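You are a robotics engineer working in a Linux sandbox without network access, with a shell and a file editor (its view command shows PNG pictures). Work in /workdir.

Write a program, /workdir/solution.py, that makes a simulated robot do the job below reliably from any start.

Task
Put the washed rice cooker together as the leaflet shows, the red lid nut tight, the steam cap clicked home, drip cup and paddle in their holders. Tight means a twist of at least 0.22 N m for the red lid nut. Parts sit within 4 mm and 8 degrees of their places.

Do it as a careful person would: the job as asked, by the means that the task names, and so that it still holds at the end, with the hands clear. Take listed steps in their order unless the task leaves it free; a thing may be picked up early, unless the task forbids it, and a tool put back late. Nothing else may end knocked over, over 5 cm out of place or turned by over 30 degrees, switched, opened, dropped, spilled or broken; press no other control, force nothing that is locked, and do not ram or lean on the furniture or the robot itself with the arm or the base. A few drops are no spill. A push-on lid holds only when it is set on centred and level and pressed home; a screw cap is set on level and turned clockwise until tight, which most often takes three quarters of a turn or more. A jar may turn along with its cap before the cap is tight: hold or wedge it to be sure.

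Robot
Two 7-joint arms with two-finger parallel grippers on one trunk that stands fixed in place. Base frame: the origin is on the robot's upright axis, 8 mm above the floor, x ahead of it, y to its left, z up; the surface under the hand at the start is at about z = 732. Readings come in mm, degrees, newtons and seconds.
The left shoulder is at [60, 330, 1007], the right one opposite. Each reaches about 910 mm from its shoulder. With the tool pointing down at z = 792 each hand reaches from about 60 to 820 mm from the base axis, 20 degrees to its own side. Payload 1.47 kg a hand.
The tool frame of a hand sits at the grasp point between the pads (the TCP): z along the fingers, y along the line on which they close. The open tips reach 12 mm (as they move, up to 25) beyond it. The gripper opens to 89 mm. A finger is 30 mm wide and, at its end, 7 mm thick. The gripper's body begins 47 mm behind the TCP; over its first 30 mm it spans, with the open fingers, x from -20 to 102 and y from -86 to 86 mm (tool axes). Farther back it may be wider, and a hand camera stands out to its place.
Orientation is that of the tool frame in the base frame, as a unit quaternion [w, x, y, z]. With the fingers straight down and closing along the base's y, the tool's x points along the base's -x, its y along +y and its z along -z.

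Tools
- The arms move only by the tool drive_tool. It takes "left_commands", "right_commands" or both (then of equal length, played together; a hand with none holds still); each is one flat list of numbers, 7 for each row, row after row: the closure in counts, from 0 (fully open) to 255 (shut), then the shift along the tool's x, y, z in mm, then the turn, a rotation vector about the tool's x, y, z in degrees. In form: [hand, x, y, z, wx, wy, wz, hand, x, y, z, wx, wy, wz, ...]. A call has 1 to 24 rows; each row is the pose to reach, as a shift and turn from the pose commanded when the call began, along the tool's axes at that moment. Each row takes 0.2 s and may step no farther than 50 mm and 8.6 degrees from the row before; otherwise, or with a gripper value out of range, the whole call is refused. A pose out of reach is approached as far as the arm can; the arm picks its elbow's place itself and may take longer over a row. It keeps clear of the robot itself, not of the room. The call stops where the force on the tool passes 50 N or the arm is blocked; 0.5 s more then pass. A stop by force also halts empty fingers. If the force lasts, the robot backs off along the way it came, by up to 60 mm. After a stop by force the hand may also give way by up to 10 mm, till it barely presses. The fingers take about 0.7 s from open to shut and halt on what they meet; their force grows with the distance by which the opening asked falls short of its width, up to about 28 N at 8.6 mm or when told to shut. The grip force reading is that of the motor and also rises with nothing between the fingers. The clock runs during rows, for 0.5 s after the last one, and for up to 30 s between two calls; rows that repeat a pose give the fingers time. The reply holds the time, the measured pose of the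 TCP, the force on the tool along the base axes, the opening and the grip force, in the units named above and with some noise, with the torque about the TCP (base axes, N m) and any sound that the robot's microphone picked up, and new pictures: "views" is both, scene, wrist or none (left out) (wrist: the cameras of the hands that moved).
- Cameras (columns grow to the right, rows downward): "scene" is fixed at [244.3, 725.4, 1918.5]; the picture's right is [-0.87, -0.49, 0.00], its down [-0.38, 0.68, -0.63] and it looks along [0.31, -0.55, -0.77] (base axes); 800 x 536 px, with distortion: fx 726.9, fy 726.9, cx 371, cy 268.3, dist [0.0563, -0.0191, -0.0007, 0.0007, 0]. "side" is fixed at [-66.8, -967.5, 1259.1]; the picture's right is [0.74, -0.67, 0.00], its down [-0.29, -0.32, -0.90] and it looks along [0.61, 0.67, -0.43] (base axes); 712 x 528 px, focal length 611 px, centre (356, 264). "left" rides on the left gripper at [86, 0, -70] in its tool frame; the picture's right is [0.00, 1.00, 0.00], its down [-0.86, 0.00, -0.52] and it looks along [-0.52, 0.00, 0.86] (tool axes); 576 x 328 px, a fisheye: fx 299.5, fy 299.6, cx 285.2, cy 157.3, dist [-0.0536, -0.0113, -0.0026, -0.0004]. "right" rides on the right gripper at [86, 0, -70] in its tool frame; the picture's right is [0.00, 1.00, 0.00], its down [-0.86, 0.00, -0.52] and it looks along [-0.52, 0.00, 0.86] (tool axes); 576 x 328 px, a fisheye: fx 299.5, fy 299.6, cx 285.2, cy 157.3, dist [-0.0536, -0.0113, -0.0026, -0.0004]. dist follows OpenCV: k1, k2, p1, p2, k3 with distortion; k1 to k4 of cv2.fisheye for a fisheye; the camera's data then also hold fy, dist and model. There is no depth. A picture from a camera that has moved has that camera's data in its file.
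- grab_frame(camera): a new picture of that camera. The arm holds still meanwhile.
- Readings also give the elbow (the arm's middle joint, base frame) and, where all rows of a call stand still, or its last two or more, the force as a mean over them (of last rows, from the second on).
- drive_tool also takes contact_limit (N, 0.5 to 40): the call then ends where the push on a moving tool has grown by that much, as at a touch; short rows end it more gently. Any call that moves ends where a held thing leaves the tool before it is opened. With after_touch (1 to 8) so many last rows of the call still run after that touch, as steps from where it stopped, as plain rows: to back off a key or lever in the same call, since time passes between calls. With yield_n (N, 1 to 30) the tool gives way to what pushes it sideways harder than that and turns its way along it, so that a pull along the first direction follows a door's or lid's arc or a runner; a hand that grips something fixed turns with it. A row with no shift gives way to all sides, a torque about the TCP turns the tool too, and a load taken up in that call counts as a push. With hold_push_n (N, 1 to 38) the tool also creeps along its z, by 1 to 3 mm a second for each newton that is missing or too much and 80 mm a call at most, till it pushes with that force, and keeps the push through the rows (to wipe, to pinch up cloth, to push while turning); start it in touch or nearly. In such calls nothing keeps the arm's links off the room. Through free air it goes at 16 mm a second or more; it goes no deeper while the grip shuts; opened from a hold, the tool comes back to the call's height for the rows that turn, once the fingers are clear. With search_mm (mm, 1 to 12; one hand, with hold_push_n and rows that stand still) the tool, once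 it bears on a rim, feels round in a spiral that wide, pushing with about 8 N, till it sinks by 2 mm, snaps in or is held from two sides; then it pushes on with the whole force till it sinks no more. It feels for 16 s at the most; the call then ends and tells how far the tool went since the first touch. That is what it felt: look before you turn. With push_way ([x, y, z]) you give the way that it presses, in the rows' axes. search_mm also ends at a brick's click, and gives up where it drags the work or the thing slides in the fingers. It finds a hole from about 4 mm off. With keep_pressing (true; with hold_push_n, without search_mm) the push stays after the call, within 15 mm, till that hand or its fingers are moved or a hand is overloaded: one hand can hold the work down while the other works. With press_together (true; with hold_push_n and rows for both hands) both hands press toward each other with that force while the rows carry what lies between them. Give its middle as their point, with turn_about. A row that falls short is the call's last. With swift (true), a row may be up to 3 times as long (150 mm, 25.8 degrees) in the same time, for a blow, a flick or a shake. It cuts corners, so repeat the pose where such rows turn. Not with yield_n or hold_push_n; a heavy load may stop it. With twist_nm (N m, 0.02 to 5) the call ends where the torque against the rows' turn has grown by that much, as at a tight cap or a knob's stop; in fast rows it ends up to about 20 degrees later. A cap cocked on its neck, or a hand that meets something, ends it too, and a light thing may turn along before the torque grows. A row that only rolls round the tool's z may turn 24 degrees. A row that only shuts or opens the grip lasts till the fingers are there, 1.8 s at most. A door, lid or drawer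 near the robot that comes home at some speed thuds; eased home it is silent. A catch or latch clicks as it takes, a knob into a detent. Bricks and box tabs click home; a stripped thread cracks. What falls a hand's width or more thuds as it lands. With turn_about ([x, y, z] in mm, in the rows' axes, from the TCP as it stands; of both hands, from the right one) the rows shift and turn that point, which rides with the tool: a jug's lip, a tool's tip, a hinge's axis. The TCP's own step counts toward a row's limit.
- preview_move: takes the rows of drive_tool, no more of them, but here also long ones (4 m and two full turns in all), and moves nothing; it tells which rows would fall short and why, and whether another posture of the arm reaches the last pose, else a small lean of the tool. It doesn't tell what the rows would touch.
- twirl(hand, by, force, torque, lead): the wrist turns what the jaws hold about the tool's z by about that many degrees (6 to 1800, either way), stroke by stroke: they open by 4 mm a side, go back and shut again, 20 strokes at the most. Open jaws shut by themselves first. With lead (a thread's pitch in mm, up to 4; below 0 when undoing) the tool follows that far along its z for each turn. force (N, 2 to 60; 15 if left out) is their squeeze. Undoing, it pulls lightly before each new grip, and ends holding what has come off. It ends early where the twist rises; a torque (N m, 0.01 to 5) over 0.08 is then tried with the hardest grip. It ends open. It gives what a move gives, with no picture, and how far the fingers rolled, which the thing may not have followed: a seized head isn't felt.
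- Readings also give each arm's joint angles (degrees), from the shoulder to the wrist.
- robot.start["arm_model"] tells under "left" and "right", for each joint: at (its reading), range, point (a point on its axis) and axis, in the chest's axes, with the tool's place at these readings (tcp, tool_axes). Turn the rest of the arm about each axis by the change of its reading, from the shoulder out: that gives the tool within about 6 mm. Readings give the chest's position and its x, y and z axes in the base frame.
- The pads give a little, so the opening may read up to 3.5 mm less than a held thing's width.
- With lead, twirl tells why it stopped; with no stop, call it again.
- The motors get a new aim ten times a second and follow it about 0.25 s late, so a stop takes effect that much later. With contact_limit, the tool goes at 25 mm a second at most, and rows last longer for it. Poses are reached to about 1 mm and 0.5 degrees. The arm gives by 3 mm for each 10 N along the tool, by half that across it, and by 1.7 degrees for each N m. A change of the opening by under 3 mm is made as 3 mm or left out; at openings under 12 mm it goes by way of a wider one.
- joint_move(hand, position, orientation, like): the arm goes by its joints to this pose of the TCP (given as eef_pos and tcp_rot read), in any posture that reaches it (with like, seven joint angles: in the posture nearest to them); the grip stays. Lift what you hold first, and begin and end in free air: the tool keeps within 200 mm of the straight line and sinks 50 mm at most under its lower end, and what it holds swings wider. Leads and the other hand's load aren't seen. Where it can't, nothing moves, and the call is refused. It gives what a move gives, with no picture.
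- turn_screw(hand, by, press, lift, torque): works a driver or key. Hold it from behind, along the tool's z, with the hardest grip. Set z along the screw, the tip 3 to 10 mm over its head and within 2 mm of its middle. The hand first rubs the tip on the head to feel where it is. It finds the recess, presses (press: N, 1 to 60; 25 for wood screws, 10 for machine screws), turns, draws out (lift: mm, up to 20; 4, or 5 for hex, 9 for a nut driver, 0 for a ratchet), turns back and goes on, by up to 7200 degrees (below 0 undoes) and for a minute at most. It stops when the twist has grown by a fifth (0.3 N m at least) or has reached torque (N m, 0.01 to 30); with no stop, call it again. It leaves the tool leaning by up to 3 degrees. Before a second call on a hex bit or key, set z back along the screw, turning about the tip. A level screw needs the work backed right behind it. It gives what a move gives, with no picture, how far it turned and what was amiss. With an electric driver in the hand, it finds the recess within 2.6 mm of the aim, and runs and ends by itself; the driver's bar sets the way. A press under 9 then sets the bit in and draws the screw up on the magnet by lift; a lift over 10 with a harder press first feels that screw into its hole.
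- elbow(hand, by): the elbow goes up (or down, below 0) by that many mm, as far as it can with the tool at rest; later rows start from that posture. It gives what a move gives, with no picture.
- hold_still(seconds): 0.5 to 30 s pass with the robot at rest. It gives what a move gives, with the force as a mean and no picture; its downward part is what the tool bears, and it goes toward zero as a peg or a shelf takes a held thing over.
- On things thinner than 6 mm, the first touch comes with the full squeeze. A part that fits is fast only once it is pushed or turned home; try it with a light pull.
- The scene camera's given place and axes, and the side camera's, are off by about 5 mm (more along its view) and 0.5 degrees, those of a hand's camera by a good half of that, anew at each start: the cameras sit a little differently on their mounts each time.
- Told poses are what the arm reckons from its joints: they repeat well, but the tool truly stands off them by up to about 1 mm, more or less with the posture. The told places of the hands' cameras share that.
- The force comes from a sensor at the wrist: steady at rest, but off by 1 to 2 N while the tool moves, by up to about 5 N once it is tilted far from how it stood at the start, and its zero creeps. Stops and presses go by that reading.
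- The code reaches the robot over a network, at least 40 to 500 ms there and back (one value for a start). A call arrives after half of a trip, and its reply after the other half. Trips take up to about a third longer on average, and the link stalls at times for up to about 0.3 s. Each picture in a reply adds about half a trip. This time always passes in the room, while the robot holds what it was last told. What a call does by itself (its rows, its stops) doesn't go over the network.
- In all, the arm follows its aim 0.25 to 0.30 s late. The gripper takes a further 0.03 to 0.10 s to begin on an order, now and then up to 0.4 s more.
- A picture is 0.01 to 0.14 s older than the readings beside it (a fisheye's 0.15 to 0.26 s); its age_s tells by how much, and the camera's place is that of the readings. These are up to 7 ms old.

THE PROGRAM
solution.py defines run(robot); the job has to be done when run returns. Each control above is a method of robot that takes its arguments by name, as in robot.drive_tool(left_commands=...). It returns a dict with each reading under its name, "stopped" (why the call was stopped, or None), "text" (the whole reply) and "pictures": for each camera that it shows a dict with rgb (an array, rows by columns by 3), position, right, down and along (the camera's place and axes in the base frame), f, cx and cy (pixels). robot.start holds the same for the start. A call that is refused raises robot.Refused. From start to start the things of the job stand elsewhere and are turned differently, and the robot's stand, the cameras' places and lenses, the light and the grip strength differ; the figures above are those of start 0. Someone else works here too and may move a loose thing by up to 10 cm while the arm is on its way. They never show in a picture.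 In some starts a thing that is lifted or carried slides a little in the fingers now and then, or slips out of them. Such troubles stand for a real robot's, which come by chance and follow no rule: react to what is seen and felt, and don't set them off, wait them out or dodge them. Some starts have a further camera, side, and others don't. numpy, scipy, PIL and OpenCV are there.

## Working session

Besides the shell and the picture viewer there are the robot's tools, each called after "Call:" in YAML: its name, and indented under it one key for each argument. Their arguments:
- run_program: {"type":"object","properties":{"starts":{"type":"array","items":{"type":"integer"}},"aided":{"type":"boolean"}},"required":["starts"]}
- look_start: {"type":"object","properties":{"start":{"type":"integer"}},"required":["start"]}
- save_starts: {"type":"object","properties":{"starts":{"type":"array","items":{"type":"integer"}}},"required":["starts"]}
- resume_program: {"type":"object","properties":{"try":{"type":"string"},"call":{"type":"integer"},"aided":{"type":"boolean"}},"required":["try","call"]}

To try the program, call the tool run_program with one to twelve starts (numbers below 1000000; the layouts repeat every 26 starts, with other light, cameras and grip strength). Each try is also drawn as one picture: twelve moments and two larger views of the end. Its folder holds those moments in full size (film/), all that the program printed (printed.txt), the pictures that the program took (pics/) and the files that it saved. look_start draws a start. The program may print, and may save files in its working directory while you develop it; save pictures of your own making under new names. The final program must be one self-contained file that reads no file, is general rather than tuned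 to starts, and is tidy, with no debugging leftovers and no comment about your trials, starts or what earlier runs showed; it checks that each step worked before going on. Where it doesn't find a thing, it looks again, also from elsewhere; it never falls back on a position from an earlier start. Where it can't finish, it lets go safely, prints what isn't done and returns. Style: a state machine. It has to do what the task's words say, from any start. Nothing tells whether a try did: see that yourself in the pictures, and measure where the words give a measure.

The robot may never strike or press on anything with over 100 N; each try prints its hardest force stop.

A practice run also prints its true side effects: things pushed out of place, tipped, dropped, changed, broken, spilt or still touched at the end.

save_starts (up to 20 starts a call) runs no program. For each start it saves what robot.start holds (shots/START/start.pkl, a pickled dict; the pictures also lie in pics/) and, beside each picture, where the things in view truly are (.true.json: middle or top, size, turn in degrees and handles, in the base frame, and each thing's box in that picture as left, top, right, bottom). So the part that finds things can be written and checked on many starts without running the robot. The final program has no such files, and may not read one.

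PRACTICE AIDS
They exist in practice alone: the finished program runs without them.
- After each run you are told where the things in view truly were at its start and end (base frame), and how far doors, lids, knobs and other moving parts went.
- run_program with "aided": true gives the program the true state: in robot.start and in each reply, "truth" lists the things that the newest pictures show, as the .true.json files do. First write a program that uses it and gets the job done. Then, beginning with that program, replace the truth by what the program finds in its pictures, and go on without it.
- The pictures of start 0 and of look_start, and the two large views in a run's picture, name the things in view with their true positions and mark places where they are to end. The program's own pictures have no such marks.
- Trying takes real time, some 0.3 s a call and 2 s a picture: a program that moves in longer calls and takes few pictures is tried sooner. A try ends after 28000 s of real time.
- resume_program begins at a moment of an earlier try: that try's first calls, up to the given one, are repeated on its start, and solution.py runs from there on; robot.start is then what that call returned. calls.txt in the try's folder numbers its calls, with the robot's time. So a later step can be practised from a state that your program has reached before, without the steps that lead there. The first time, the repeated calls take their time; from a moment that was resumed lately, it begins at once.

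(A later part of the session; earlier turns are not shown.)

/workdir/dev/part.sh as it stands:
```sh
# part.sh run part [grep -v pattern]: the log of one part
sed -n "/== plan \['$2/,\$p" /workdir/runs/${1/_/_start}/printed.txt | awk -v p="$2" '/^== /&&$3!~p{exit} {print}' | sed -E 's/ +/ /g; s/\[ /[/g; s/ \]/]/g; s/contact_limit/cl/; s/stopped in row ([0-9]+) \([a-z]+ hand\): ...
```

```bash
cd /workdir; ls; wc -l src/*; bash dev/part.sh 045_89 cup NOTHING 260 | head -80
```

```text
dev
old
pics
runs
shots
solution.py
src
src_022
src_023
src_030
src_031
src_032
src_033
src_034
src_041
src_045
start0
  182 src/a_geom.py
  240 src/b_kit.py
  495 src/c_vision.py
  219 src/d_arm.py
  252 src/e_plan.py
  555 src/f_job.py
 1943 total
== plan ['cup'] call 445 t 710
 move right relay w 22 lean 30 cost 3.2 [-30. 65. 1. 52. 29. 46. -65.] [46. 47. -1. 81. -37. 51. 99.]
== approach ['cup'] call 445 t 710
 .446 r J [22 -4 1 118 -62 61 100] [594.3 -279.8 1079.3] F [0.1 0.7 0.2] T-0.09 w 88.8 
 .447 r J [-32 57 3 56 26 50 -63] [763.2 -655.2 868.4] F [0.5 0.3 -0.1] T-0.03 w 88.8 
 track approach cup 0.67 d [-1.5 1.1 0.1] [0 0 0.5] err [2. 3.1 1.1] yaw 0.0 tilt 0.0/0 | prior err [3.5 2.1 1.1] yaw -0.5 tilt 0.0/0
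== grasp ['cup'] call 449 t 720
 .450 r [152. 0 0. 0 0 0 -0.] [763.2 -655.3 868.5] F [0.6 0.6 0.1] T-0.06 w 35.9 
 .451 r [152. -7.4 -1.4 35.7 0.3 0 -0.4] [773.3 -650.9 834.3] F [0.2 0.8 0.5] T-0.07 w 35.9 
 .452 r [152. 0.1 -0.6 0.5 0 0 -0.] [773.1 -649.8 833.9] F [0.5 0.4 0.4] T-0.04 w 35.9 
 .453 r [152. 0.1 0.3 0.1 0 0 0.] [774.1 -649.6 834.1] F [0.4 0.7 0.2] T-0.06 w 35.9 
 .454 r [152. -0.4 0.1 -0.1 0 0 0.] [773. -650. 833.3] F [0.5 0.8 0.3] T-0.07 w 35.9 
 .455 r [152. 0.3 0.1 -0.1 0 0. 0.] [774.2 -649.6 833.8] F [0.5 0.7 0.2] T-0.06 w 35.9 
 .456 r [152. -0.3 0.1 -0.2 0 0 -0.] [772.7 -650. 833.3] F [0.4 0.7 0.3] T-0.05 w 35.9 
 .457 r [152. -15.7 0 27.3 0 0. 0.] {'cl': 4} [773.6 -650.2 802.] F [0.5 0.5 0.4] T-0.05 w 35.9 
 .458 r [255. 0 0 0 0 0 0.] [773.6 -650.2 802.] F [0.6 0.7 0.4] T-0.05 w 21.9 
 .459 r [255. 1. 0.1 -1.6 0.2 -0.2 -0.1] [773.6 -650.1 804.] F [0.5 0.7 -0.1] T-0.05 w 21.9 
 .460 r [255. 24.8 0 -43.4 0 0. 0.] [773.4 -649.7 854.1] F [0.6 0.7 0.] T-0.06 w 21.9 
== carry ['cup'] call 460 t 735
 .461 r [255. 61.9 -8.6 -125.8 -0.1 0 0.] [762.2 -645.2 993.4] F [0.7 0.7 -0.3] T-0.04 w 21.9 
 .462 r [255. 116.7 -258.1 48.8 -1.8 -13.6 12.7] [785.9 -552.7 997.4] F [0.5 0.1 -0.2] T-0.02 w 0.0 stopped in row 7 (right hand): the held thing left the tool; the comma heard: thud
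Trouble: the right arm was stopped on its way: stopped in row 7 (right hand): the held thing left the tool; the commanded pose is now the measured one
== recover ['cup'] call 462 t 740
 .463 r [152. 0 0 0. 0 0. -0.] [785.7 -552.5 997.2] F [0.8 0.8 0.1] T-0.05 w 35.9 
 .464 r [152. 18.8 -2.4 -40.8 0 0. -0.] [784.3 -552. 1032.] F [0.5 0.6 -0.1] T-0.06 w 35.9 
== search ['cup'] call 464 t 743
 .465 r J [-17 46 0 52 0 60 0] [787.5 -551.3 1002.9] F [0.7 0.4 -0.1] T-0.05 w 35.9 
 .466 r [0 0. 0 0. 0 0. -0.] [786.9 -551.4 1003.6] F [0.4 0.8 0.1] T-0.06 w 88.8 
 .469 r J [-39 26 2 97 67 53 -108] [661.6 -614.8 963.2] F [1. 0.8 0.1] T-0.05 w 88.8 
 .472 r J [6 27 -3 96 -67 53 107] [718.7 -427.6 963.6] F [0.1 0.6 -0.1] T-0.07 w 88.8 
 .475 r J [6 24 -3 95 -64 55 102] [718.3 -428.5 1002.7] F [0.3 0.2 -0.3] T-0.07 w 88.8 
 .476 r J [-20 62 1 67 -1 -4 0] [856.1 -612.4 864.3] F [0.5 0.8 -0.1] T-0.12 w 88.8 
 .479 r J [-20 66 0 74 -1 -28 1] [836.9 -605.3 842.] F [0.6 0.8 0.2] T-0.15 w 88.8 
 .482 r J [-20 49 0 80 -1 -4 1] [829.1 -603. 928.1] F [0.6 0.8 -0.1] T-0.13 w 88.8 
 .485 r J [-45 36 2 82 64 54 -102] [670.8 -710. 963.6] F [0.9 0.6 0.] T-0.05 w 88.8 
 .488 r J [-3 36 -3 82 -64 53 101] [750.2 -531.2 963.5] F [0.3 0.5 -0.5] T-0.07 w 88.8 
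 .491 r J [-24 30 0 88 0 24 0] [738.1 -632.7 993.9] F [0.3 0.4 0.] T-0.07 w 88.8 
 .494 r J [-8 42 2 58 -1 58 1] [804. -420.3 1003.3] F [0.8 0.6 0.1] T-0.04 w 88.8 
 .497 r J [-30 25 2 99 68 53 -109] [690.9 -505.3 963.8] F [1.4 0.8 0.3] T0.00 w 88.8 
 .500 r J [-6 18 0 106 0 18 0] [732.6 -412.4 994.4] F [0.5 0.4 -0.3] T-0.06 w 88.8 
 .503 r J [1 41 0 83 -2 1 2] [864.6 -311.6 983.1] F [0.7 1. 0.1] T-0.14 w 88.8 
 .506 r J [1 31 1 89 -2 5 2] [836. -311.9 1045.8] F [0.9 0.6 0.1] T-0.10 w 88.8 
 .509 r J [3 28 -3 114 -2 -29 2] [774.3 -313.6 1001.] F [0.9 0.6 0.2] T-0.10 w 88.8 
 .512 r J [-32 0 -5 119 0 39 0] [502.2 -662.8 1003.8] F [0.5 0.8 -0.1] T-0.07 w 88.8 
 .515 r J [-66 -6 -3 137 68 59 -121] [362.9 -680.2 963.1] F [0.9 0.9 0.] T-0.12 w 88.8 
 .518 r J [-12 -6 8 137 -68 58 121] [481.2 -522.7 963.6] F [0.4 0.8 -0.3] T-0.08 w 88.8 
 .521 r J [-10 -19 -1 138 -1 39 0] [504.1 -421.2 1003.1] F [0.7 0.8 -0.2] T-0.07 w 88.8 
 .524 r J [-54 -22 -2 151 62 68 -124] [384.4 -496.5 963.4] F [1. 0.9 0.2] T-0.06 w 88.8 
 .527 r J [29 -22 4 151 -61 67 124] [423.6 -304.7 963.] F [0.1 0.8 -0.2] T-0.09 w 88.8 
 track follow body 0.93 d [0 -0.4 0.3] [0 0 -0.] err [-0.5 2.2 0.3] yaw 0.6 tilt 0.0/0 | prior err [-0.5 2.5 -0.] yaw 0.6 tilt 0.0/0
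 .530 r J [11 46 1 52 0 60 0] [804. -179.3 1002.9] F [0.4 0.8 -0.1] T-0.07 w 88.8 
 .533 r J [11 19 1 104 -1 18 0] [733. -193.2 994.8] F [0.8 1. 0.1] T-0.10 w 88.8 
 .536 r J [-21 -39 0 139 0 60 -1] [400.3 -459.3 1080.4] F [0.5 0.6 0.3] T-0.05 w 88.8 
 .537 l J [16 60 4 45 54 58 -86] [774.6 -44.6 963.2] F [-2.2 0.3 0.9] T0.27 w 88.3 
 track follow body 0.77 d [1.2 -0.3 -0.5] [0 0 -0.] err [0.7 2.1 -0.5] yaw 0.6 tilt 0.0/0 | prior err [-0.5 2.5 -0.] yaw 0.6 tilt 0.0/0
 track follow block 1.00 d [-2.4 0.4 -0.6] [0 0 0.4] err [-2.1 -1.8 0.5] yaw 0.3 tilt 0.0/0 | prior err [0.4 -1.5 1.1] yaw -0.2 tilt 0.0/0
 track sight cup 0.35 d [-0.1 -0.4 -0.1] [0 0 0.1] err [-238.1 293.5 63.4] yaw 2.7 tilt 0.0/89 | prior err [-237.9 293.9 63.5] yaw 2.6 tilt 0.0/89
 .540 l J [-20 -39 -1 139 0 60 -1] [399.5 460.7 1080.3] F [0.1 -1.8 0.8] T0.12 w 88.3 
 .541 r J [-18 69 3 43 59 52 -91] [870.9 -444.7 864.4] F [1. 1. 0.2] T-0.03 w 88.8 
 .544 r J [-4 57 0 61 0 25 -1] [883.2 -384.9 885.1] F [0.5 0.9 -0.1] T-0.12 w 88.8 
 .547 r J [-21 58 4 53 57 54 -91] [849.6 -463.3 928.3] F [0.7 1.4 0.] T-0.10 w 88.8 
 .550 r J [18 -16 1 136 0 38 0] [503. -178.6 1003.] F [0.7 1. -0.1] T-0.07 w 88.8 
 .553 r J [-22 -19 -2 149 63 66 -124] [439. -303.9 963.6] F [1. 1. -0.1] T0.03 w 88.8 
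 .556 r J [57 -19 4 149 -62 65 123] [375.6 -118.7 963.5] F [0.3 0.9 -0.2] T-0.14 w 88.8 
 track follow block 0.98 d [-3.8 1.8 -0.1] [0 0 0.5] err [-3.7 -0.7 1.] yaw 0.3 tilt 0.0/0 | prior err [0.4 -1.5 1.1] yaw -0.2 tilt 0.0/0
 .559 r J [-21 -38 0 138 0 60 -1] [400.3 -460.5 1080.5] F [0.6 1. -0.3] T-0.08 w 88.8 
 .560 l J [52 -40 0 172 0 26 0] [259. 79.4 893.6] F [-0.7 -0.7 0.5] T0.08 w 88.3 
 .563 l J [95 -22 6 169 -64 62 141] [184.5 75.4 863.6] F [-0.6 -2.5 1.4] T0.32 w 88.3 
 .566 l J [5 -22 -3 169 65 62 -142] [279.8 151.3 864.2] F [-2.1 0.8 0.8] T0.29 w 88.3 
 .569 l J [42 32 -3 88 -65 53 104] [674.7 1.9 963.] F [0.2 -2.5 1.7] T0.33 w 88.3 
 .572 l J [-1 32 2 88 66 53 -105] [741.8 184.9 963.4] F [-2.1 0.3 1.5] T0.24 w 88.3 
 .575 l J [20 26 0 95 0 21 0] [736.1 83.2 993.9] F [-0.4 -1.2 1.] T0.13 w 88.3 
 track sight cup 0.60 d [3.6 2.9 -0.3] [0 0 -0.2] err [-234. 296.4 63.2] yaw 2.4 tilt 0.0/89 | prior err [-237.9 293.9 63.5] yaw 2.6 tilt 0.0/89
 .578 l J [8 13 0 118 0 27 0] [645.6 246.7 917.1] F [-0.5 -1.2 0.1] T0.12 w 88.3 
 .581 l J [30 15 -2 125 -81 49 128] [592.9 191.3 887.5] F [-0.3 -2.4 1.6] T0.24 w 88.3 
 .584 l J [-14 15 2 125 81 48 -128] [611. 311.2 887.3] F [-1.9 -0.5 1.4] T0.24 w 88.3 
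== plan ['cup'] call 586 t 1015
Trouble: no grip found for the drip cup
== recover ['cup'] call 586 t 1015
 .587 l [0 36.9 0 -25.8 0 0 0.] [610.8 310.7 932.7] F [-1.9 -0.5 1.5] T0.25 w 88.3 
```

```bash
cd /workdir; cat src/b_kit.py
```

```text
# ---------------------------------------------------------------- the kit
# Each thing is described standing upright, with its foot at z = 0 and x pointing away from the user.

ROUND = tuple(range(0, 360, 15))
TWOFOLD = (0, 180)
ASKEW = 8
WARMER, REDDER = vec(7, -7, 0), vec(1.8, -1.8, 0)
LIGHTER, DARKER, PALER = vec(1.5, 1.5, 1.5), vec(1.5, -2.4, -.4), vec(7, -6, 1)


@dataclass
class Blob:
    """Round a thing's middle, there is more colour at radius inner than at outer; its solids from first on have it."""
    inner: float
    outer: float
    colour: np.ndarray
    first: int = 0


@dataclass
class Hold:
    """A family of grips on a part in rest: the pads close on width round point, and stay above point's height.

    They open by play more. With touch, the tips first feel for what is under them and back off by that much.
    """
    point: tuple
    width: float
    headings: tuple
    leans: tuple
    play: float = 14
    cost: float = 0
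    seats: bool = True
    touch: float = None
    rest: np.ndarray = field(default_factory=frame)


@dataclass
class Part:
    """Solids take up room; marks are edges to see, the outline first; middle is a height on the axis.

    The part slides by entry into its seat on host; it may do so at cant, which takes less reach.
    It is carried at slant, and may come to hang lower by sag.
    """
    label: str
    solids: list
    marks: list
    middle: float
    blobs: list
    turns: tuple = (0,)
    holds: list = ()
    host: str = None
    seat: np.ndarray = None
    entry: float = 0
    sag: float = 30
    slant: np.ndarray = field(default_factory=frame)
    cant: np.ndarray = field(default_factory=frame)
    on_block: np.ndarray = None
    points_at: tuple = None
    rests: list = ()
    underside: list = ()

    def __post_init__(self):
        self.hull = np.array([point for solid in self.solids for point in solid.outline()])
        self.radius = norm(self.hull - self.middle * UP).max()

    def centre(self, pose):
        return apply(pose, self.middle * UP)

    def attitudes(self):
        """The ways in which the part can lie on the origin."""
        return [spin(heading) @ rest for rest in self.rests or [frame()]
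                for heading in ((0,) if self.turns == ROUND and tilt_of(rest) % 180 < 1 else range(0, 360, 30))]

    def level(self, pose):
        """A frame with the base's axes at the middle of the part, in the frame of the part at pose."""
        return inv(pose) @ frame(self.centre(pose))


def rectangle(x, y, z):
    return Line([(x, y, z), (-x, y, z), (-x, -y, z), (x, -y, z), (x, y, z)])


def pair(box):
    return [box, Box(box.x, (-box.y[1], -box.y[0]), box.z, box.bevel)]


def tipped(tilt, middle, height, roll=0):
    """A rest in which a part is tilted towards x, with its middle at height over the origin."""
    return frame((0, 0, height), (0, tilt, 0)) @ frame((0, 0, -middle), (0, 0, roll))


def shifting(point, width, rest):
    """Grips with which to turn a lying part, and wide ones with which to fetch it askew out of a tight spot."""
    return [Hold(point, width, TWOFOLD, (0,), cost=3, seats=False, rest=rest),
            Hold(point, width, range(0, 360, 30), (30, 50), play=30, cost=ASKEW, seats=False, rest=rest)]


def righting(width, side, over):
    """Grips for a round part that lies on its side or stands on its head."""
    return [*shifting((0, 0, 4), width, side),
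            Hold((width / 2 - 19, 0, 3), width, (0,), (55, 62, 68), cost=2, seats=False, rest=over)]


POSTS = pair(Box((93.9, 106.7), (8.8, 18), (124, 149.2), 1.5))
HOLDERS = [Box((-29, 29), (113, 143), (46.7, 75), .5), Box((-33.2, 33.2), (-137.8, -122.2), (27.7, 70.5), .5)]
EARS = pair(Box((-20, 20), (93, 105.9), (92.8, 112), 2.5))
HANDLE = Box((-58, -44.2), (-25.9, 25.9), (24, 39.8), 2.5)
POT_SLANT = frame((0, -76, 0), (12, 0, 0)) @ frame((0, 79, 0))  # held level by one ear, it prises the fingers open
NUT_SIDE, NUT_OVER = tipped(90, 12, 19.5), tipped(180, 12, 11.5)
CAP_SIDE, CAP_OVER = tipped(90, 19, 19), tipped(180, 19, 7)
PIN_SIDE, PIN_OVER = tipped(83, 24.5, 7.5), tipped(180, 24.5, 4.5)
WEIGHT_SIDE, WEIGHT_OVER = tipped(90, 13, 13), tipped(180, 13, 12.5)
PADDLE_FLAT = tipped(88.2, 32, 3.8)
CUP_SIDE, CUP_END, CUP_OVER = tipped(90, 24, 10.5, 90), tipped(90, 24, 24.5), tipped(180, 24, 24, 90)

KIT = {
    'body': Part(
        'cooker body',
        [Tube(108, 0, 118, 81), Tube(101, 0, 123, 85), Tube(90, 0, 33), Box((-125, -90), (-56, 56), (0, 100)),
         Box((-20, 20), (-125, 115), (40, 66)), *POSTS, *HOLDERS],
        [Ring(101.8, 125.4), Ring(80.95, 121.2), *POSTS, *HOLDERS],
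        124, [Blob(92, 150, WARMER)]),
    'block': Part(
        'draining block',
        [Box((-65, 65), (-50, 50), (0, 22)), Box((27, 43), (-35, 35), (0, 42))],
        [rectangle(65, 50, 22)],
        22, [], TWOFOLD),
    'pot': Part(
        'inner pot',
        [Tube(79, 0, 94, 75.5), Tube(88, 90, 94, 75.5), Tube(79, 0, 3), *EARS],
        [Ring(87.9, 94.3), Ring(75.4, 94.3), *EARS],
        94, [Blob(72, 105, DARKER)], TWOFOLD,
        [Hold((0, 100, 94.3), 12, TWOFOLD, range(0, 91, 10), touch=0)],
        'body', frame((0, 0, 35)), 92, sag=35, slant=POT_SLANT),
    'insert': Part(
        'steaming insert',
        [Tube(68.5, 0, 16), Tube(5, 16, 44), Tube(8, 44, 61.5)],
        [Ring(68.7, 16.5), Tube(7.9, 44, 60.5), Ring(8.05, 60.5)],
        16, [Blob(58, 82, WARMER), Blob(28, 82, WARMER)], ROUND,
        [Hold((0, 0, 38), 16, (0,), (0, 8, 15, 22))],
        'pot', frame((0, 0, 4)), 92),
    'gasket': Part(
        'sealing gasket',
        [Tube(87.3, 8, 14, 70), Tube(74, 0, 14, 70)],
        [Ring(87.7, 13.4, below=((87.5, 8),)), Ring(69.9, 12.3)],
        14, [Blob(78, 102, WARMER), Blob(78, 52, WARMER)], ROUND,
        [Hold((0, 78.3, 6.7), 19, TWOFOLD, (0, 15, 30))],
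        'pot', frame((0, 0, 88)), 8),
    'plate': Part(
        'pressure plate',
        [Tube(86.5, 6, 10), Tube(68, 0, 10), Tube(7, 10, 47), Tube(4.7, 10, 53, at=(52, 0)),
         Box((85, 105.5), (-7.6, 7.6), (6, 10))],
        [Ring(87, 9.2), Line([(87, -7.6, 10), (105.5, -7.6, 10), (105.5, 7.6, 10), (87, 7.6, 10)]),
         Tube(4.7, 12, 53, at=(52, 0)), Ring(4.8, 52.2, (52, 0)), Tube(7, 12, 30)],
        10, [Blob(75, 100, WARMER), Blob(35, 100, WARMER)], (0,),
        [Hold((0, 0, 13), 14, ROUND, (0, 15, 30, 45, 55, 65))],
        'gasket', frame((0, 0, 7.6)), 14, points_at=(100, 0, 0)),
    'lid': Part(
        'lid shell',
        [Tube(88, 0, 19), Tube(85, 0, 23), HANDLE],
        [Ring(86.2, 22, below=((88, 18.5), (88, 0))), Ring(7.8, 24), Ring(5.5, 24, (52, 0)), Ring(5.4, 24, (12, 52)),
         Ring(9.4, 24, (12, 52)), Ring(8.5, 24, (12, -52)), HANDLE],
        23, [Blob(74, 108, WARMER), Blob(74, 108, LIGHTER), Blob(28, 108, LIGHTER)], (0,),
        [Hold((-51, 0, 26), 14, (90, 270), (0, 15, -15, 30))],
        'plate', frame((0, 0, 9.4)), 44),
    'nut': Part(
        'red lid nut',
        [Tube(19.8, 6, 23), Tube(13.7, 0, 6)],
        [Ring(19.05, 23.3)],
        12, [Blob(9, 42, REDDER)], ROUND,
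        [Hold((0, 0, 5), 41, (0,), (0, 12, 25, 40)),
         Hold((4, 0, 7), 41, (180,), (58, 65), cost=2, rest=NUT_SIDE), *righting(41, NUT_SIDE, NUT_OVER)],
        'lid', frame((0, 0, 24)), 14,
        rests=[frame(), NUT_SIDE, NUT_OVER], underside=[Ring(20, 6), Ring(13.7, 0), Tube(20, 6, 22)]),
    'cap': Part(
        'steam cap',
        [Tube(19, 12, 22), Tube(12.5, 12, 27), Tube(8, 0, 12)],
        [Ring(19.1, 22.5), Ring(9.7, 26.3), Ring(8.2, 26.3), Ring(5.2, 26.3), Ring(3.7, 26.3)],
        19, [Blob(13, 32, DARKER)], ROUND,
        [Hold((0, 0, 15), 38, (0,), (0, 15, 30, 45, 55)),
         Hold((9, 0, 7), 38, (0,), (0,), cost=4, rest=CAP_SIDE),
         Hold((11, 0, 4), 38, (0,), (-15,), cost=3, rest=CAP_SIDE), *righting(38, CAP_SIDE, CAP_OVER)],
        'lid', frame((12, -52, 12)), 12, on_block=frame((-35, -20, 10)),
        rests=[frame(), tipped(47.5, 19, 18.7), CAP_SIDE, CAP_OVER],
        underside=[Ring(19.2, 12), Tube(19.2, 12, 22), Ring(8.1, 0), Tube(8.1, 0, 12)]),
    'pin': Part(
        'float pin',
        [Tube(7, 20, 29), Tube(4.5, 0, 20)],
        [Ring(7.1, 28.7, below=((7.1, 20),)), Tube(4.6, 0, 17), Ring(4.5, 0)],
        24.5, [Blob(3, 18, REDDER)], ROUND,
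        [Hold((0, 0, 21), 14, (0,), (0, 15, 30, 45, 55)), Hold((11.5, 0, 2), 14, (0,), (0,), cost=4, rest=PIN_SIDE),
         *shifting((-5, 0, 2), 14, PIN_SIDE),
         Hold((-14, 0, 1.5), 9, (0,), (50, 55, 62), cost=2, seats=False, rest=PIN_OVER)],
        'lid', frame((12, 52, 4)), 20, on_block=frame((-40, 25, 5)),
        rests=[frame(), PIN_SIDE, PIN_OVER], underside=[Ring(7, 20), Tube(7.1, 20, 29)]),
    'weight': Part(
        'pressure weight',
        [Tube(13, 0, 17), Tube(13, 17, 23.5), Tube(7, 17, 25.5)],
        [Ring(13.1, 23.9, below=((12.85, .2),)), Tube(12.8, 0, 23), Ring(13, 16.5)],
        13, [Blob(6, 32, DARKER, 1), Blob(6, 32, WARMER)], ROUND,
        [Hold((0, 0, 6), 26, (0,), (0, 15, 30, 45)),
         Hold((3, 0, 2), 26, (180,), (58, 65), cost=2, rest=WEIGHT_SIDE), *righting(26, WEIGHT_SIDE, WEIGHT_OVER)],
        'lid', frame((52, 0, 28)), 16, rests=[frame(), WEIGHT_SIDE, WEIGHT_OVER], underside=[Ring(12.85, .2)]),
    'paddle': Part(
        'rice paddle',
        [Box((-2.6, 2.6), (-27.5, 27.5), (0, 55)), Box((-2.6, 2.6), (-18, 18), (55, 68)),
         Box((-4.5, 4.5), (-8.8, 8.8), (68, 164.5))],
        [Box((-4.6, 4.6), (-10.6, 10.6), (80, 160), .8, draft=(0, .022), ways=(2,)),
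         Box((-4.6, 4.6), (-7, 7), (76, 164.6), .8, ways=(1,)), Line([(0, -20, -.4), (0, 20, -.4)]),
         Box((-3.2, 3.2), (-27.7, 27.7), (8, 54.6), 1, ways=(2,)),
         *(Line([(x, side * 27.8, 54.6), (x, side * 9.5, 81)]) for side in (-1, 1) for x in (-2.7, 2.7))],
        32, [Blob(17, 48, WARMER), Blob(17, 48, LIGHTER)], TWOFOLD,
        [Hold((0, 0, 130), 20, (0,), (0, -20, -40)), Hold((0, 0, 130), 20, (0,), (20, 40), seats=False),
         Hold((93, 0, 1.5), 20, (180,), (25, 35, 45, 55), touch=1.5, rest=PADDLE_FLAT),
         *shifting((100, 0, 1.5), 20, PADDLE_FLAT), *shifting((0, 0, 1), 56, PADDLE_FLAT)],
        'body', frame((0, -130, 30), (0, 0, 90)), 41, sag=60, on_block=frame((35, 0, 5), (0, -1.1, 0)),
        rests=[PADDLE_FLAT]),
    'cup': Part(
        'drip cup',
        [Box((-22, 22), (-8, 8), (0, 1.5)), *pair(Box((-22, 22), (9.5, 10.7), (12, 47.5))),
         *(Box(x, (-8, 8), (12, 47.5)) for x in ((-24.7, -23.5), (23.5, 24.7)))],
        [rectangle(24.8, 10.8, 47.4), rectangle(23.2, 9.2, 47.4), rectangle(23.3, 9.3, .5),
         Box((-24.8, 24.8), (-10.8, 10.8), (0, 48), 3.3, draft=.023, ways=(2,))],
        24, [Blob(7, 48, PALER)], TWOFOLD,
        [Hold((0, 5, 37), 50, (90,), (0, 10, 15, 20)), Hold((0, -3, 37), 50, (90,), (0, 15)),
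         Hold((0, 0, 37), 50, (90,), (30, 45, 60)), Hold((0, 0, 30), 22, (0,), (0, 15, 30, 45)),
         Hold((-14, 0, 30), 22, (0,), (35, 45, 55, 65), cost=1),
         Hold((-10, 0, 28), 22, (-45, -30, -15, 15, 30, 45), (45, 55, 65), play=50, cost=ASKEW, seats=False),
         Hold((0, 0, 2), 49, (180,), (55, 62), cost=2, seats=False, rest=CUP_SIDE),
         Hold((2, 0, 18), 21, (180,), (55, 62), cost=2, seats=False, rest=CUP_END),
         *shifting((0, 0, 3), 49, CUP_SIDE), *shifting((0, 0, 22), 21, CUP_END),
         Hold((-7, 0, 14), 49, (0,), (62, 68), cost=2, seats=False, rest=CUP_OVER),
         Hold((0, 0, 18), 21, (90,), (0, 55, 62), cost=2, seats=False, rest=CUP_OVER)],
        'body', frame((0, 128, 50)), 25, cant=tipped(-6, 10, 12), rests=[frame(), CUP_SIDE, CUP_END, CUP_OVER]),
}
ORDER = [name for name, part in KIT.items() if part.host]
ON_BLOCK = [name for name, part in KIT.items() if part.on_block is not None]
SEARCH_ORDER = ['gasket', 'lid', 'pot', 'body', 'insert', 'plate', 'nut', 'block', 'weight', 'cup']
```

```bash
cd /workdir; cat src/e_plan.py
```

```text
# ---------------------------------------------------------------- planning

DETOUR = 5
GLANCES = [(0, 22), (45, 55), (-45, 55), (0, 38), (0, 55), (0, 5), (0, 68)]


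@dataclass
class Grip:
    """The hand's pose in the frame of the part that it holds."""
    pose: np.ndarray
    hold: Hold
    cost: float

    @property
    def opening(self):
        return self.hold.width + self.hold.play


@dataclass
class Stance:
    """An arm's posture with which it has a grip on a part that lies at pose."""
    pose: np.ndarray
    joints: np.ndarray
    cost: float


@dataclass
class Move:
    """It ends in the part's 'seat', at a 'relay' on the way there or, after trouble, 'aside'."""
    side: str
    grip: Grip
    pick: Stance
    put: Stance
    kind: str = 'relay'
    hover: float = 30
    cant: np.ndarray = field(default_factory=frame)

    @property
    def cost(self):
        return self.grip.cost + self.pick.cost + self.put.cost


def grips_of(part):
    grips = []
    for hold in part.holds:
        for heading, lean in itertools.product(hold.headings, hold.leans):
            hand, tip = tool(heading, lean), tip_reach(hold.width)
            bite = apply(hand, (-13 * np.clip(lean / 40, -1, 1), 0, tip - max(abs(lean) - 50, 0) * .35))
            bite[2] = apply(hand, [(-15, 0, tip), (15, 0, tip)])[:, 2].min()
            skew = 0 if hold.cost < ASKEW else abs(wrap(2 * heading)) / 2
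            pose = inv(hold.rest) @ shifted(hand, hold.point - bite)
            grips.append(Grip(pose, hold, hold.cost + (lean / 45) ** 2 + skew / 15))
    return grips


def way_off(hand):
    """The steepest way in which a hand can leave a grip, sliding along its pads."""
    return unit(UP - hand[2, 1] * hand[:3, 1])


class Planner:
    """Chooses grips, resting spots and ways for the arms."""

    def __init__(self, world, chains):
        self.world, self.chains = world, chains
        self.area = None

    def arm_gap(self, side, poses, joints, opening, skip=(), extra=None, slim=1):
        """Room round hand and forearm in each pose; that round the fingers is counted slim times."""
        tools, points, _ = self.chains[side].forward(joints)
        spheres = hand_spheres(opening)
        centres = spheres[:, :3] @ poses[:, :3, :3].transpose(0, 2, 1) + poses[:, None, :3, 3]
        forearm = np.linspace(points[:, 5], points[:, 3], 5, axis=1) + (poses - tools)[:, None, :3, 3]
        centres, radii = np.concatenate([centres, forearm], 1), np.r_[spheres[:, 3], [55] * 5]
        gap = np.minimum(self.world.gap(centres, skip, extra), centres[..., 2] - self.world.table) - radii
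        return (gap * np.where(radii < 7, slim, 1)).min(1)

    def stances(self, name, side, grip, poses, rise=50):
        """For each of the poses, the best way to have this grip on the part there and to lift it by rise."""
        part, chain = KIT[name], self.chains[side]
        options = (np.array(poses)[:, None] @ np.array([spin(turn) for turn in part.turns])).reshape(-1, 4, 4)
        hands = options @ grip.pose
        joints, cost = np.zeros((len(options), 7)), np.full(len(options), np.inf)
        near = (hands[:, 2, 2] < .05) & (norm(hands[:, :3, 3] - 247 * hands[:, :3, 2] - chain.shoulder) < 720) \
            & (abs(hands[:, 2, 1]) < np.where(abs(options[:, 2, 2]) < .2, .2, .6))
        if near.any():
            joints[near], cost[near] = chain.solve(hands[near], rise=rise)
            if tilt_of(part.slant):
                cost[near] += chain.solve(options[near] @ part.slant @ grip.pose, joints[near], rise)[1] / 4
        found = []
        for pose, rows in zip(poses, np.arange(len(options)).reshape(len(poses), -1)):
            some = rows[np.isfinite(cost[rows])]
            if len(some):
                gap = self.arm_gap(side, hands[some], joints[some], grip.opening, extra={name: pose}, slim=3)
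                cost[some] += np.where(gap > 1, 4 / np.maximum(gap, 1), np.inf) + 3 * abs(hands[some, 2, 1])
            best = rows[cost[rows].argmin()]
            found.append(Stance(options[best], joints[best], cost[best]))
        return found

    def viewpoints(self, place, distance, skip):
        """(side, pose, joints) from which a hand's camera has the place in the middle of its picture, best first."""
        found = []
        for side, chain in sorted(self.chains.items(), key=lambda item: norm(place - item[1].shoulder)):
            hands = np.array([tool(bearing(place - chain.shoulder) + aside, lean) for aside, lean in GLANCES])
            hands[:, :3, 3] = place - hands[:, :3, :3] @ (CAMERA_AT + distance * CAMERA_ALONG)
            joints, strain = chain.solve(hands)
            usable = np.isfinite(strain) & (self.arm_gap(side, hands, joints, OPEN) > 30)
            found += [(side, hands[i], joints[i]) for i in np.flatnonzero(usable)]
        found.sort(key=lambda viewpoint: not self.world.in_sight(place, apply(viewpoint[1], CAMERA_AT), skip))
        return found if len(found) > 2 or distance > 450 else found + self.viewpoints(place, distance + 70, skip)

    def poke(self, place, side):
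        """(side, pose, point of the tool) with which shut fingers best press down on place; side is preferred."""
        options = []
        for (name, chain), lean in itertools.product(self.chains.items(), (0, 20, 35, 50)):
            tip = vec(-15 * (lean > 0), 0, tip_reach(0))
            hands = np.array([tool(bearing(place - chain.shoulder) + aside, lean) for aside in (0, 30, -30, 60, -60)])
            hands[:, :3, 3] = place - hands[:, :3, :3] @ tip
            joints, strain = chain.solve(hands, rise=40)
            gap = self.arm_gap(name, hands, joints, 0, ('cap',), slim=3)
            cost = strain + np.where(gap > 6, 10 / np.maximum(gap, 6), np.inf) + lean / 100 + 2 * (name != side)
            options.append((cost.min(), name, hands[cost.argmin()], tip))
        return min(options, key=lambda option: option[0])[1:]

    def free_spots(self, name):
        """Poses in which the part can rest on the table, within reach of both arms and no more upset than it is."""
        part, spots, chosen = KIT[name], [], []
        upset = max(tilt_of(self.world.poses[name]), tilt_of(part.attitudes()[0])) + 15
        attitudes = [pose for pose in part.attitudes() if tilt_of(pose) < upset]
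        places = itertools.product(range(400, 720, 40), range(-440, 441, 40))
        for place in sorted(places, key=lambda place: math.dist(place, (520, 0))):
            if len(chosen) < 8 and all(math.dist(place, other) > 110 for other in chosen):
                for pose in frame((*place, self.world.table)) @ attitudes:
                    points = apply(pose, part.hull)
                    room = self.world.gap(np.vstack([points, points.mean(0)]), (name,)).min()
                    if room > 30 and self.on_table(points):
                        spots.append(pose)
                        chosen += [place] * (place not in chosen)
        return spots

    def on_table(self, points):
        return all(cv2.pointPolygonTest(self.area, (x, y), False) >= 0 for x, y, _ in points)

    def mark_table(self):
        """Whatever lies between the things as they were found is table."""
        feet = [apply(pose, KIT[name].solids[0].outline()) for name, pose in self.world.poses.items()]
        self.area = cv2.convexHull(np.vstack(feet)[:, :2].astype(np.float32))

    def next_move(self, name, goal, failed):
        """The move that takes the part to goal or, where no grip suits both ends, to a resting spot on the way there.

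        The grips of the failed moves are avoided.
        """
        part, moves = KIT[name], []
        hover = part.entry + part.sag
        for side, grip in itertools.product(self.chains, grips_of(part)):
            grip.cost += sum(side == move.side and np.allclose(grip.pose, move.grip.pose) for move in failed) ** 2 / 2
            pick, = self.stances(name, side, grip, [self.world.poses[name]])
            for cant in [frame()] + [part.cant] * (tilt_of(part.cant) > 0):
                put, = self.stances(name, side, grip, [goal @ cant], hover)
                put.cost += tilt_of(cant) if grip.hold.seats else np.inf
                if np.isfinite(put.cost):
                    break
            turn = inv(goal @ cant) @ put.pose
            moves.append(Move(side, grip, pick, put, 'seat', hover, inv(turn) @ cant @ turn))
        best = min(moves, key=lambda move: move.cost)
        spots = self.free_spots(name) if best.cost > DETOUR else []
        if spots:
            best = self.by_way_of(name, moves, spots)
        if not np.isfinite(best.cost):
            raise Trouble('no grip found for the %s' % part.label)
        return best

    def by_way_of(self, name, moves, spots):
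        """The first of the cheapest series of moves, where the grip may be changed at any of the spots."""
        upset = tilt_of(self.world.poses[name]) + 15
        moves = sorted(moves, key=lambda move: move.grip.cost + move.pick.cost)[:8] \
            + sorted(moves, key=lambda move: move.grip.cost + move.put.cost)[:8] \
            + [move for move in moves if move.grip.hold.cost < ASKEW and 45 < tilt_of(move.grip.hold.rest) < upset]
        stances = [self.stances(name, move.side, move.grip, spots) + [move.put] for move in moves]
        costs = np.array([[stance.cost for stance in row] for row in stances])
        grips, to_go = vec(*(move.grip.cost for move in moves)), np.r_[[np.inf] * len(spots), 0]
        for _ in range(3):
            to_go[:-1] = DETOUR / 2 + (costs[:, :-1].T + grips + (costs + to_go).min(1)).min(1)
        totals = (costs + to_go).T + grips + [move.pick.cost for move in moves]
        spot, way = np.unravel_index(totals.argmin(), totals.shape)
        if spot == len(spots) or not np.isfinite(totals.min()):
            return moves[way]
        return Move(moves[way].side, moves[way].grip, moves[way].pick, stances[way][spot])

    def way_out(self, name, move):
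        """A move that ends the given one on a free spot of the table or, failing that, where it began.

        It comes down from high enough for the part to hang anyhow, where the arm reaches that high.
        """
        high = min(norm(apply(inv(move.grip.pose), KIT[name].hull) - PAD).max() + 15, 180)
        for spots, hover in itertools.product((self.free_spots(name), [move.pick.pose]), (high, min(high, 90))):
            put = min(self.stances(name, move.side, move.grip, spots, hover) if spots else [],
                      key=lambda stance: stance.cost, default=None)
            if put and np.isfinite(put.cost):
                return Move(move.side, move.grip, move.pick, put, 'aside', hover)
        return Move(move.side, move.grip, move.pick, move.pick, 'aside', 50)

    def way_up(self, name, pose, up):
        """The shortest shift along the table after which nothing is in the way of lifting the part along up."""
        shifts = np.array(grid((32, 8), (32, 8), 0))
        column = apply(pose, KIT[name].hull) + np.arange(5, 130, 12)[:, None, None] * up
        gaps = self.world.gap(column + shifts[:, None, None], (name,)).min((1, 2))
        return shifts[(np.minimum(gaps, 8) - norm(shifts) / 8).argmax()]

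    def route(self, arm, goal, joints, load, gentle):
        """Legs from one (pose, joints) to the next of a low way to goal that keeps the arm and its load clear.

        A load is (name, pose in hand). A gentle way rises and falls in straight lines.
        """
        chain, start, end = arm.chain, (arm.aim, arm.joints), (goal, joints)
        skip = load[:1] if load else ()

        def room(poses, postures):
            gap = self.arm_gap(arm.side, poses, postures, min(arm.width, OPEN), skip)
            if load:
                points = np.array([apply(pose @ load[1], KIT[load[0]].hull) for pose in poses])
                gap = np.minimum(gap, self.world.leeway(points, load[0]).min(1))
            return gap

        def raised(pose, seed):
            """The pose itself and some above it, drawn towards the shoulder where they are out of reach."""
            inward = unit((chain.shoulder - pose[:3, 3]) * (1, 1, 0))
            found = [(0, (pose, seed))]
            for rise in (40, 90, 140, 200, 270, 340):
                poses = [shifted(pose, rise * UP + back * inward) for back in (0, 12, 30, 60, 110)]
                postures, strain = chain.solve(poses, found[-1][1][1], rise=1)
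                found += [(rise, (poses[i], postures[i])) for i in np.flatnonzero(np.isfinite(strain))[:1]]
            return found

        ends = room(*map(np.array, zip(start, end)))
        pairs = sorted(itertools.product(raised(*start), raised(*end)),
                       key=lambda pair: sum(rise + 30 * (rise > 0) for rise, _ in pair)
                       + 2 * bool(load) * max(pose[2, 3] for _, (pose, _) in pair))
        for margin, slope in ((min(KIT[load[0]].sag, 45) if load else 22, .25), (15, .1), (6, .05)):
            for (rise, out), (fall, over) in pairs:
                up, down = ((out[0], arm.joints), (over[0], joints)) if gentle else (out, over)
                legs = [(start, up)] * (rise > 0) + [(out, over)] + [(down, end)] * (fall > 0)
                poses, postures = map(np.concatenate, zip(*(
                    chain.between(a, b, np.linspace(0, 1, 6 + int(np.abs(b[1] - a[1]).max() / 2))) for a, b in legs)))
                needed = np.minimum(ends[0] - 4 + slope * norm((poses - poses[0])[:, :2, 3]),
                                    ends[1] - 4 + slope * norm((poses - poses[-1])[:, :2, 3]))
                if (room(poses, postures) > np.minimum(needed, margin)).all():
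                    return legs
        raise Trouble('no clear way for the %s arm' % arm.side)
```

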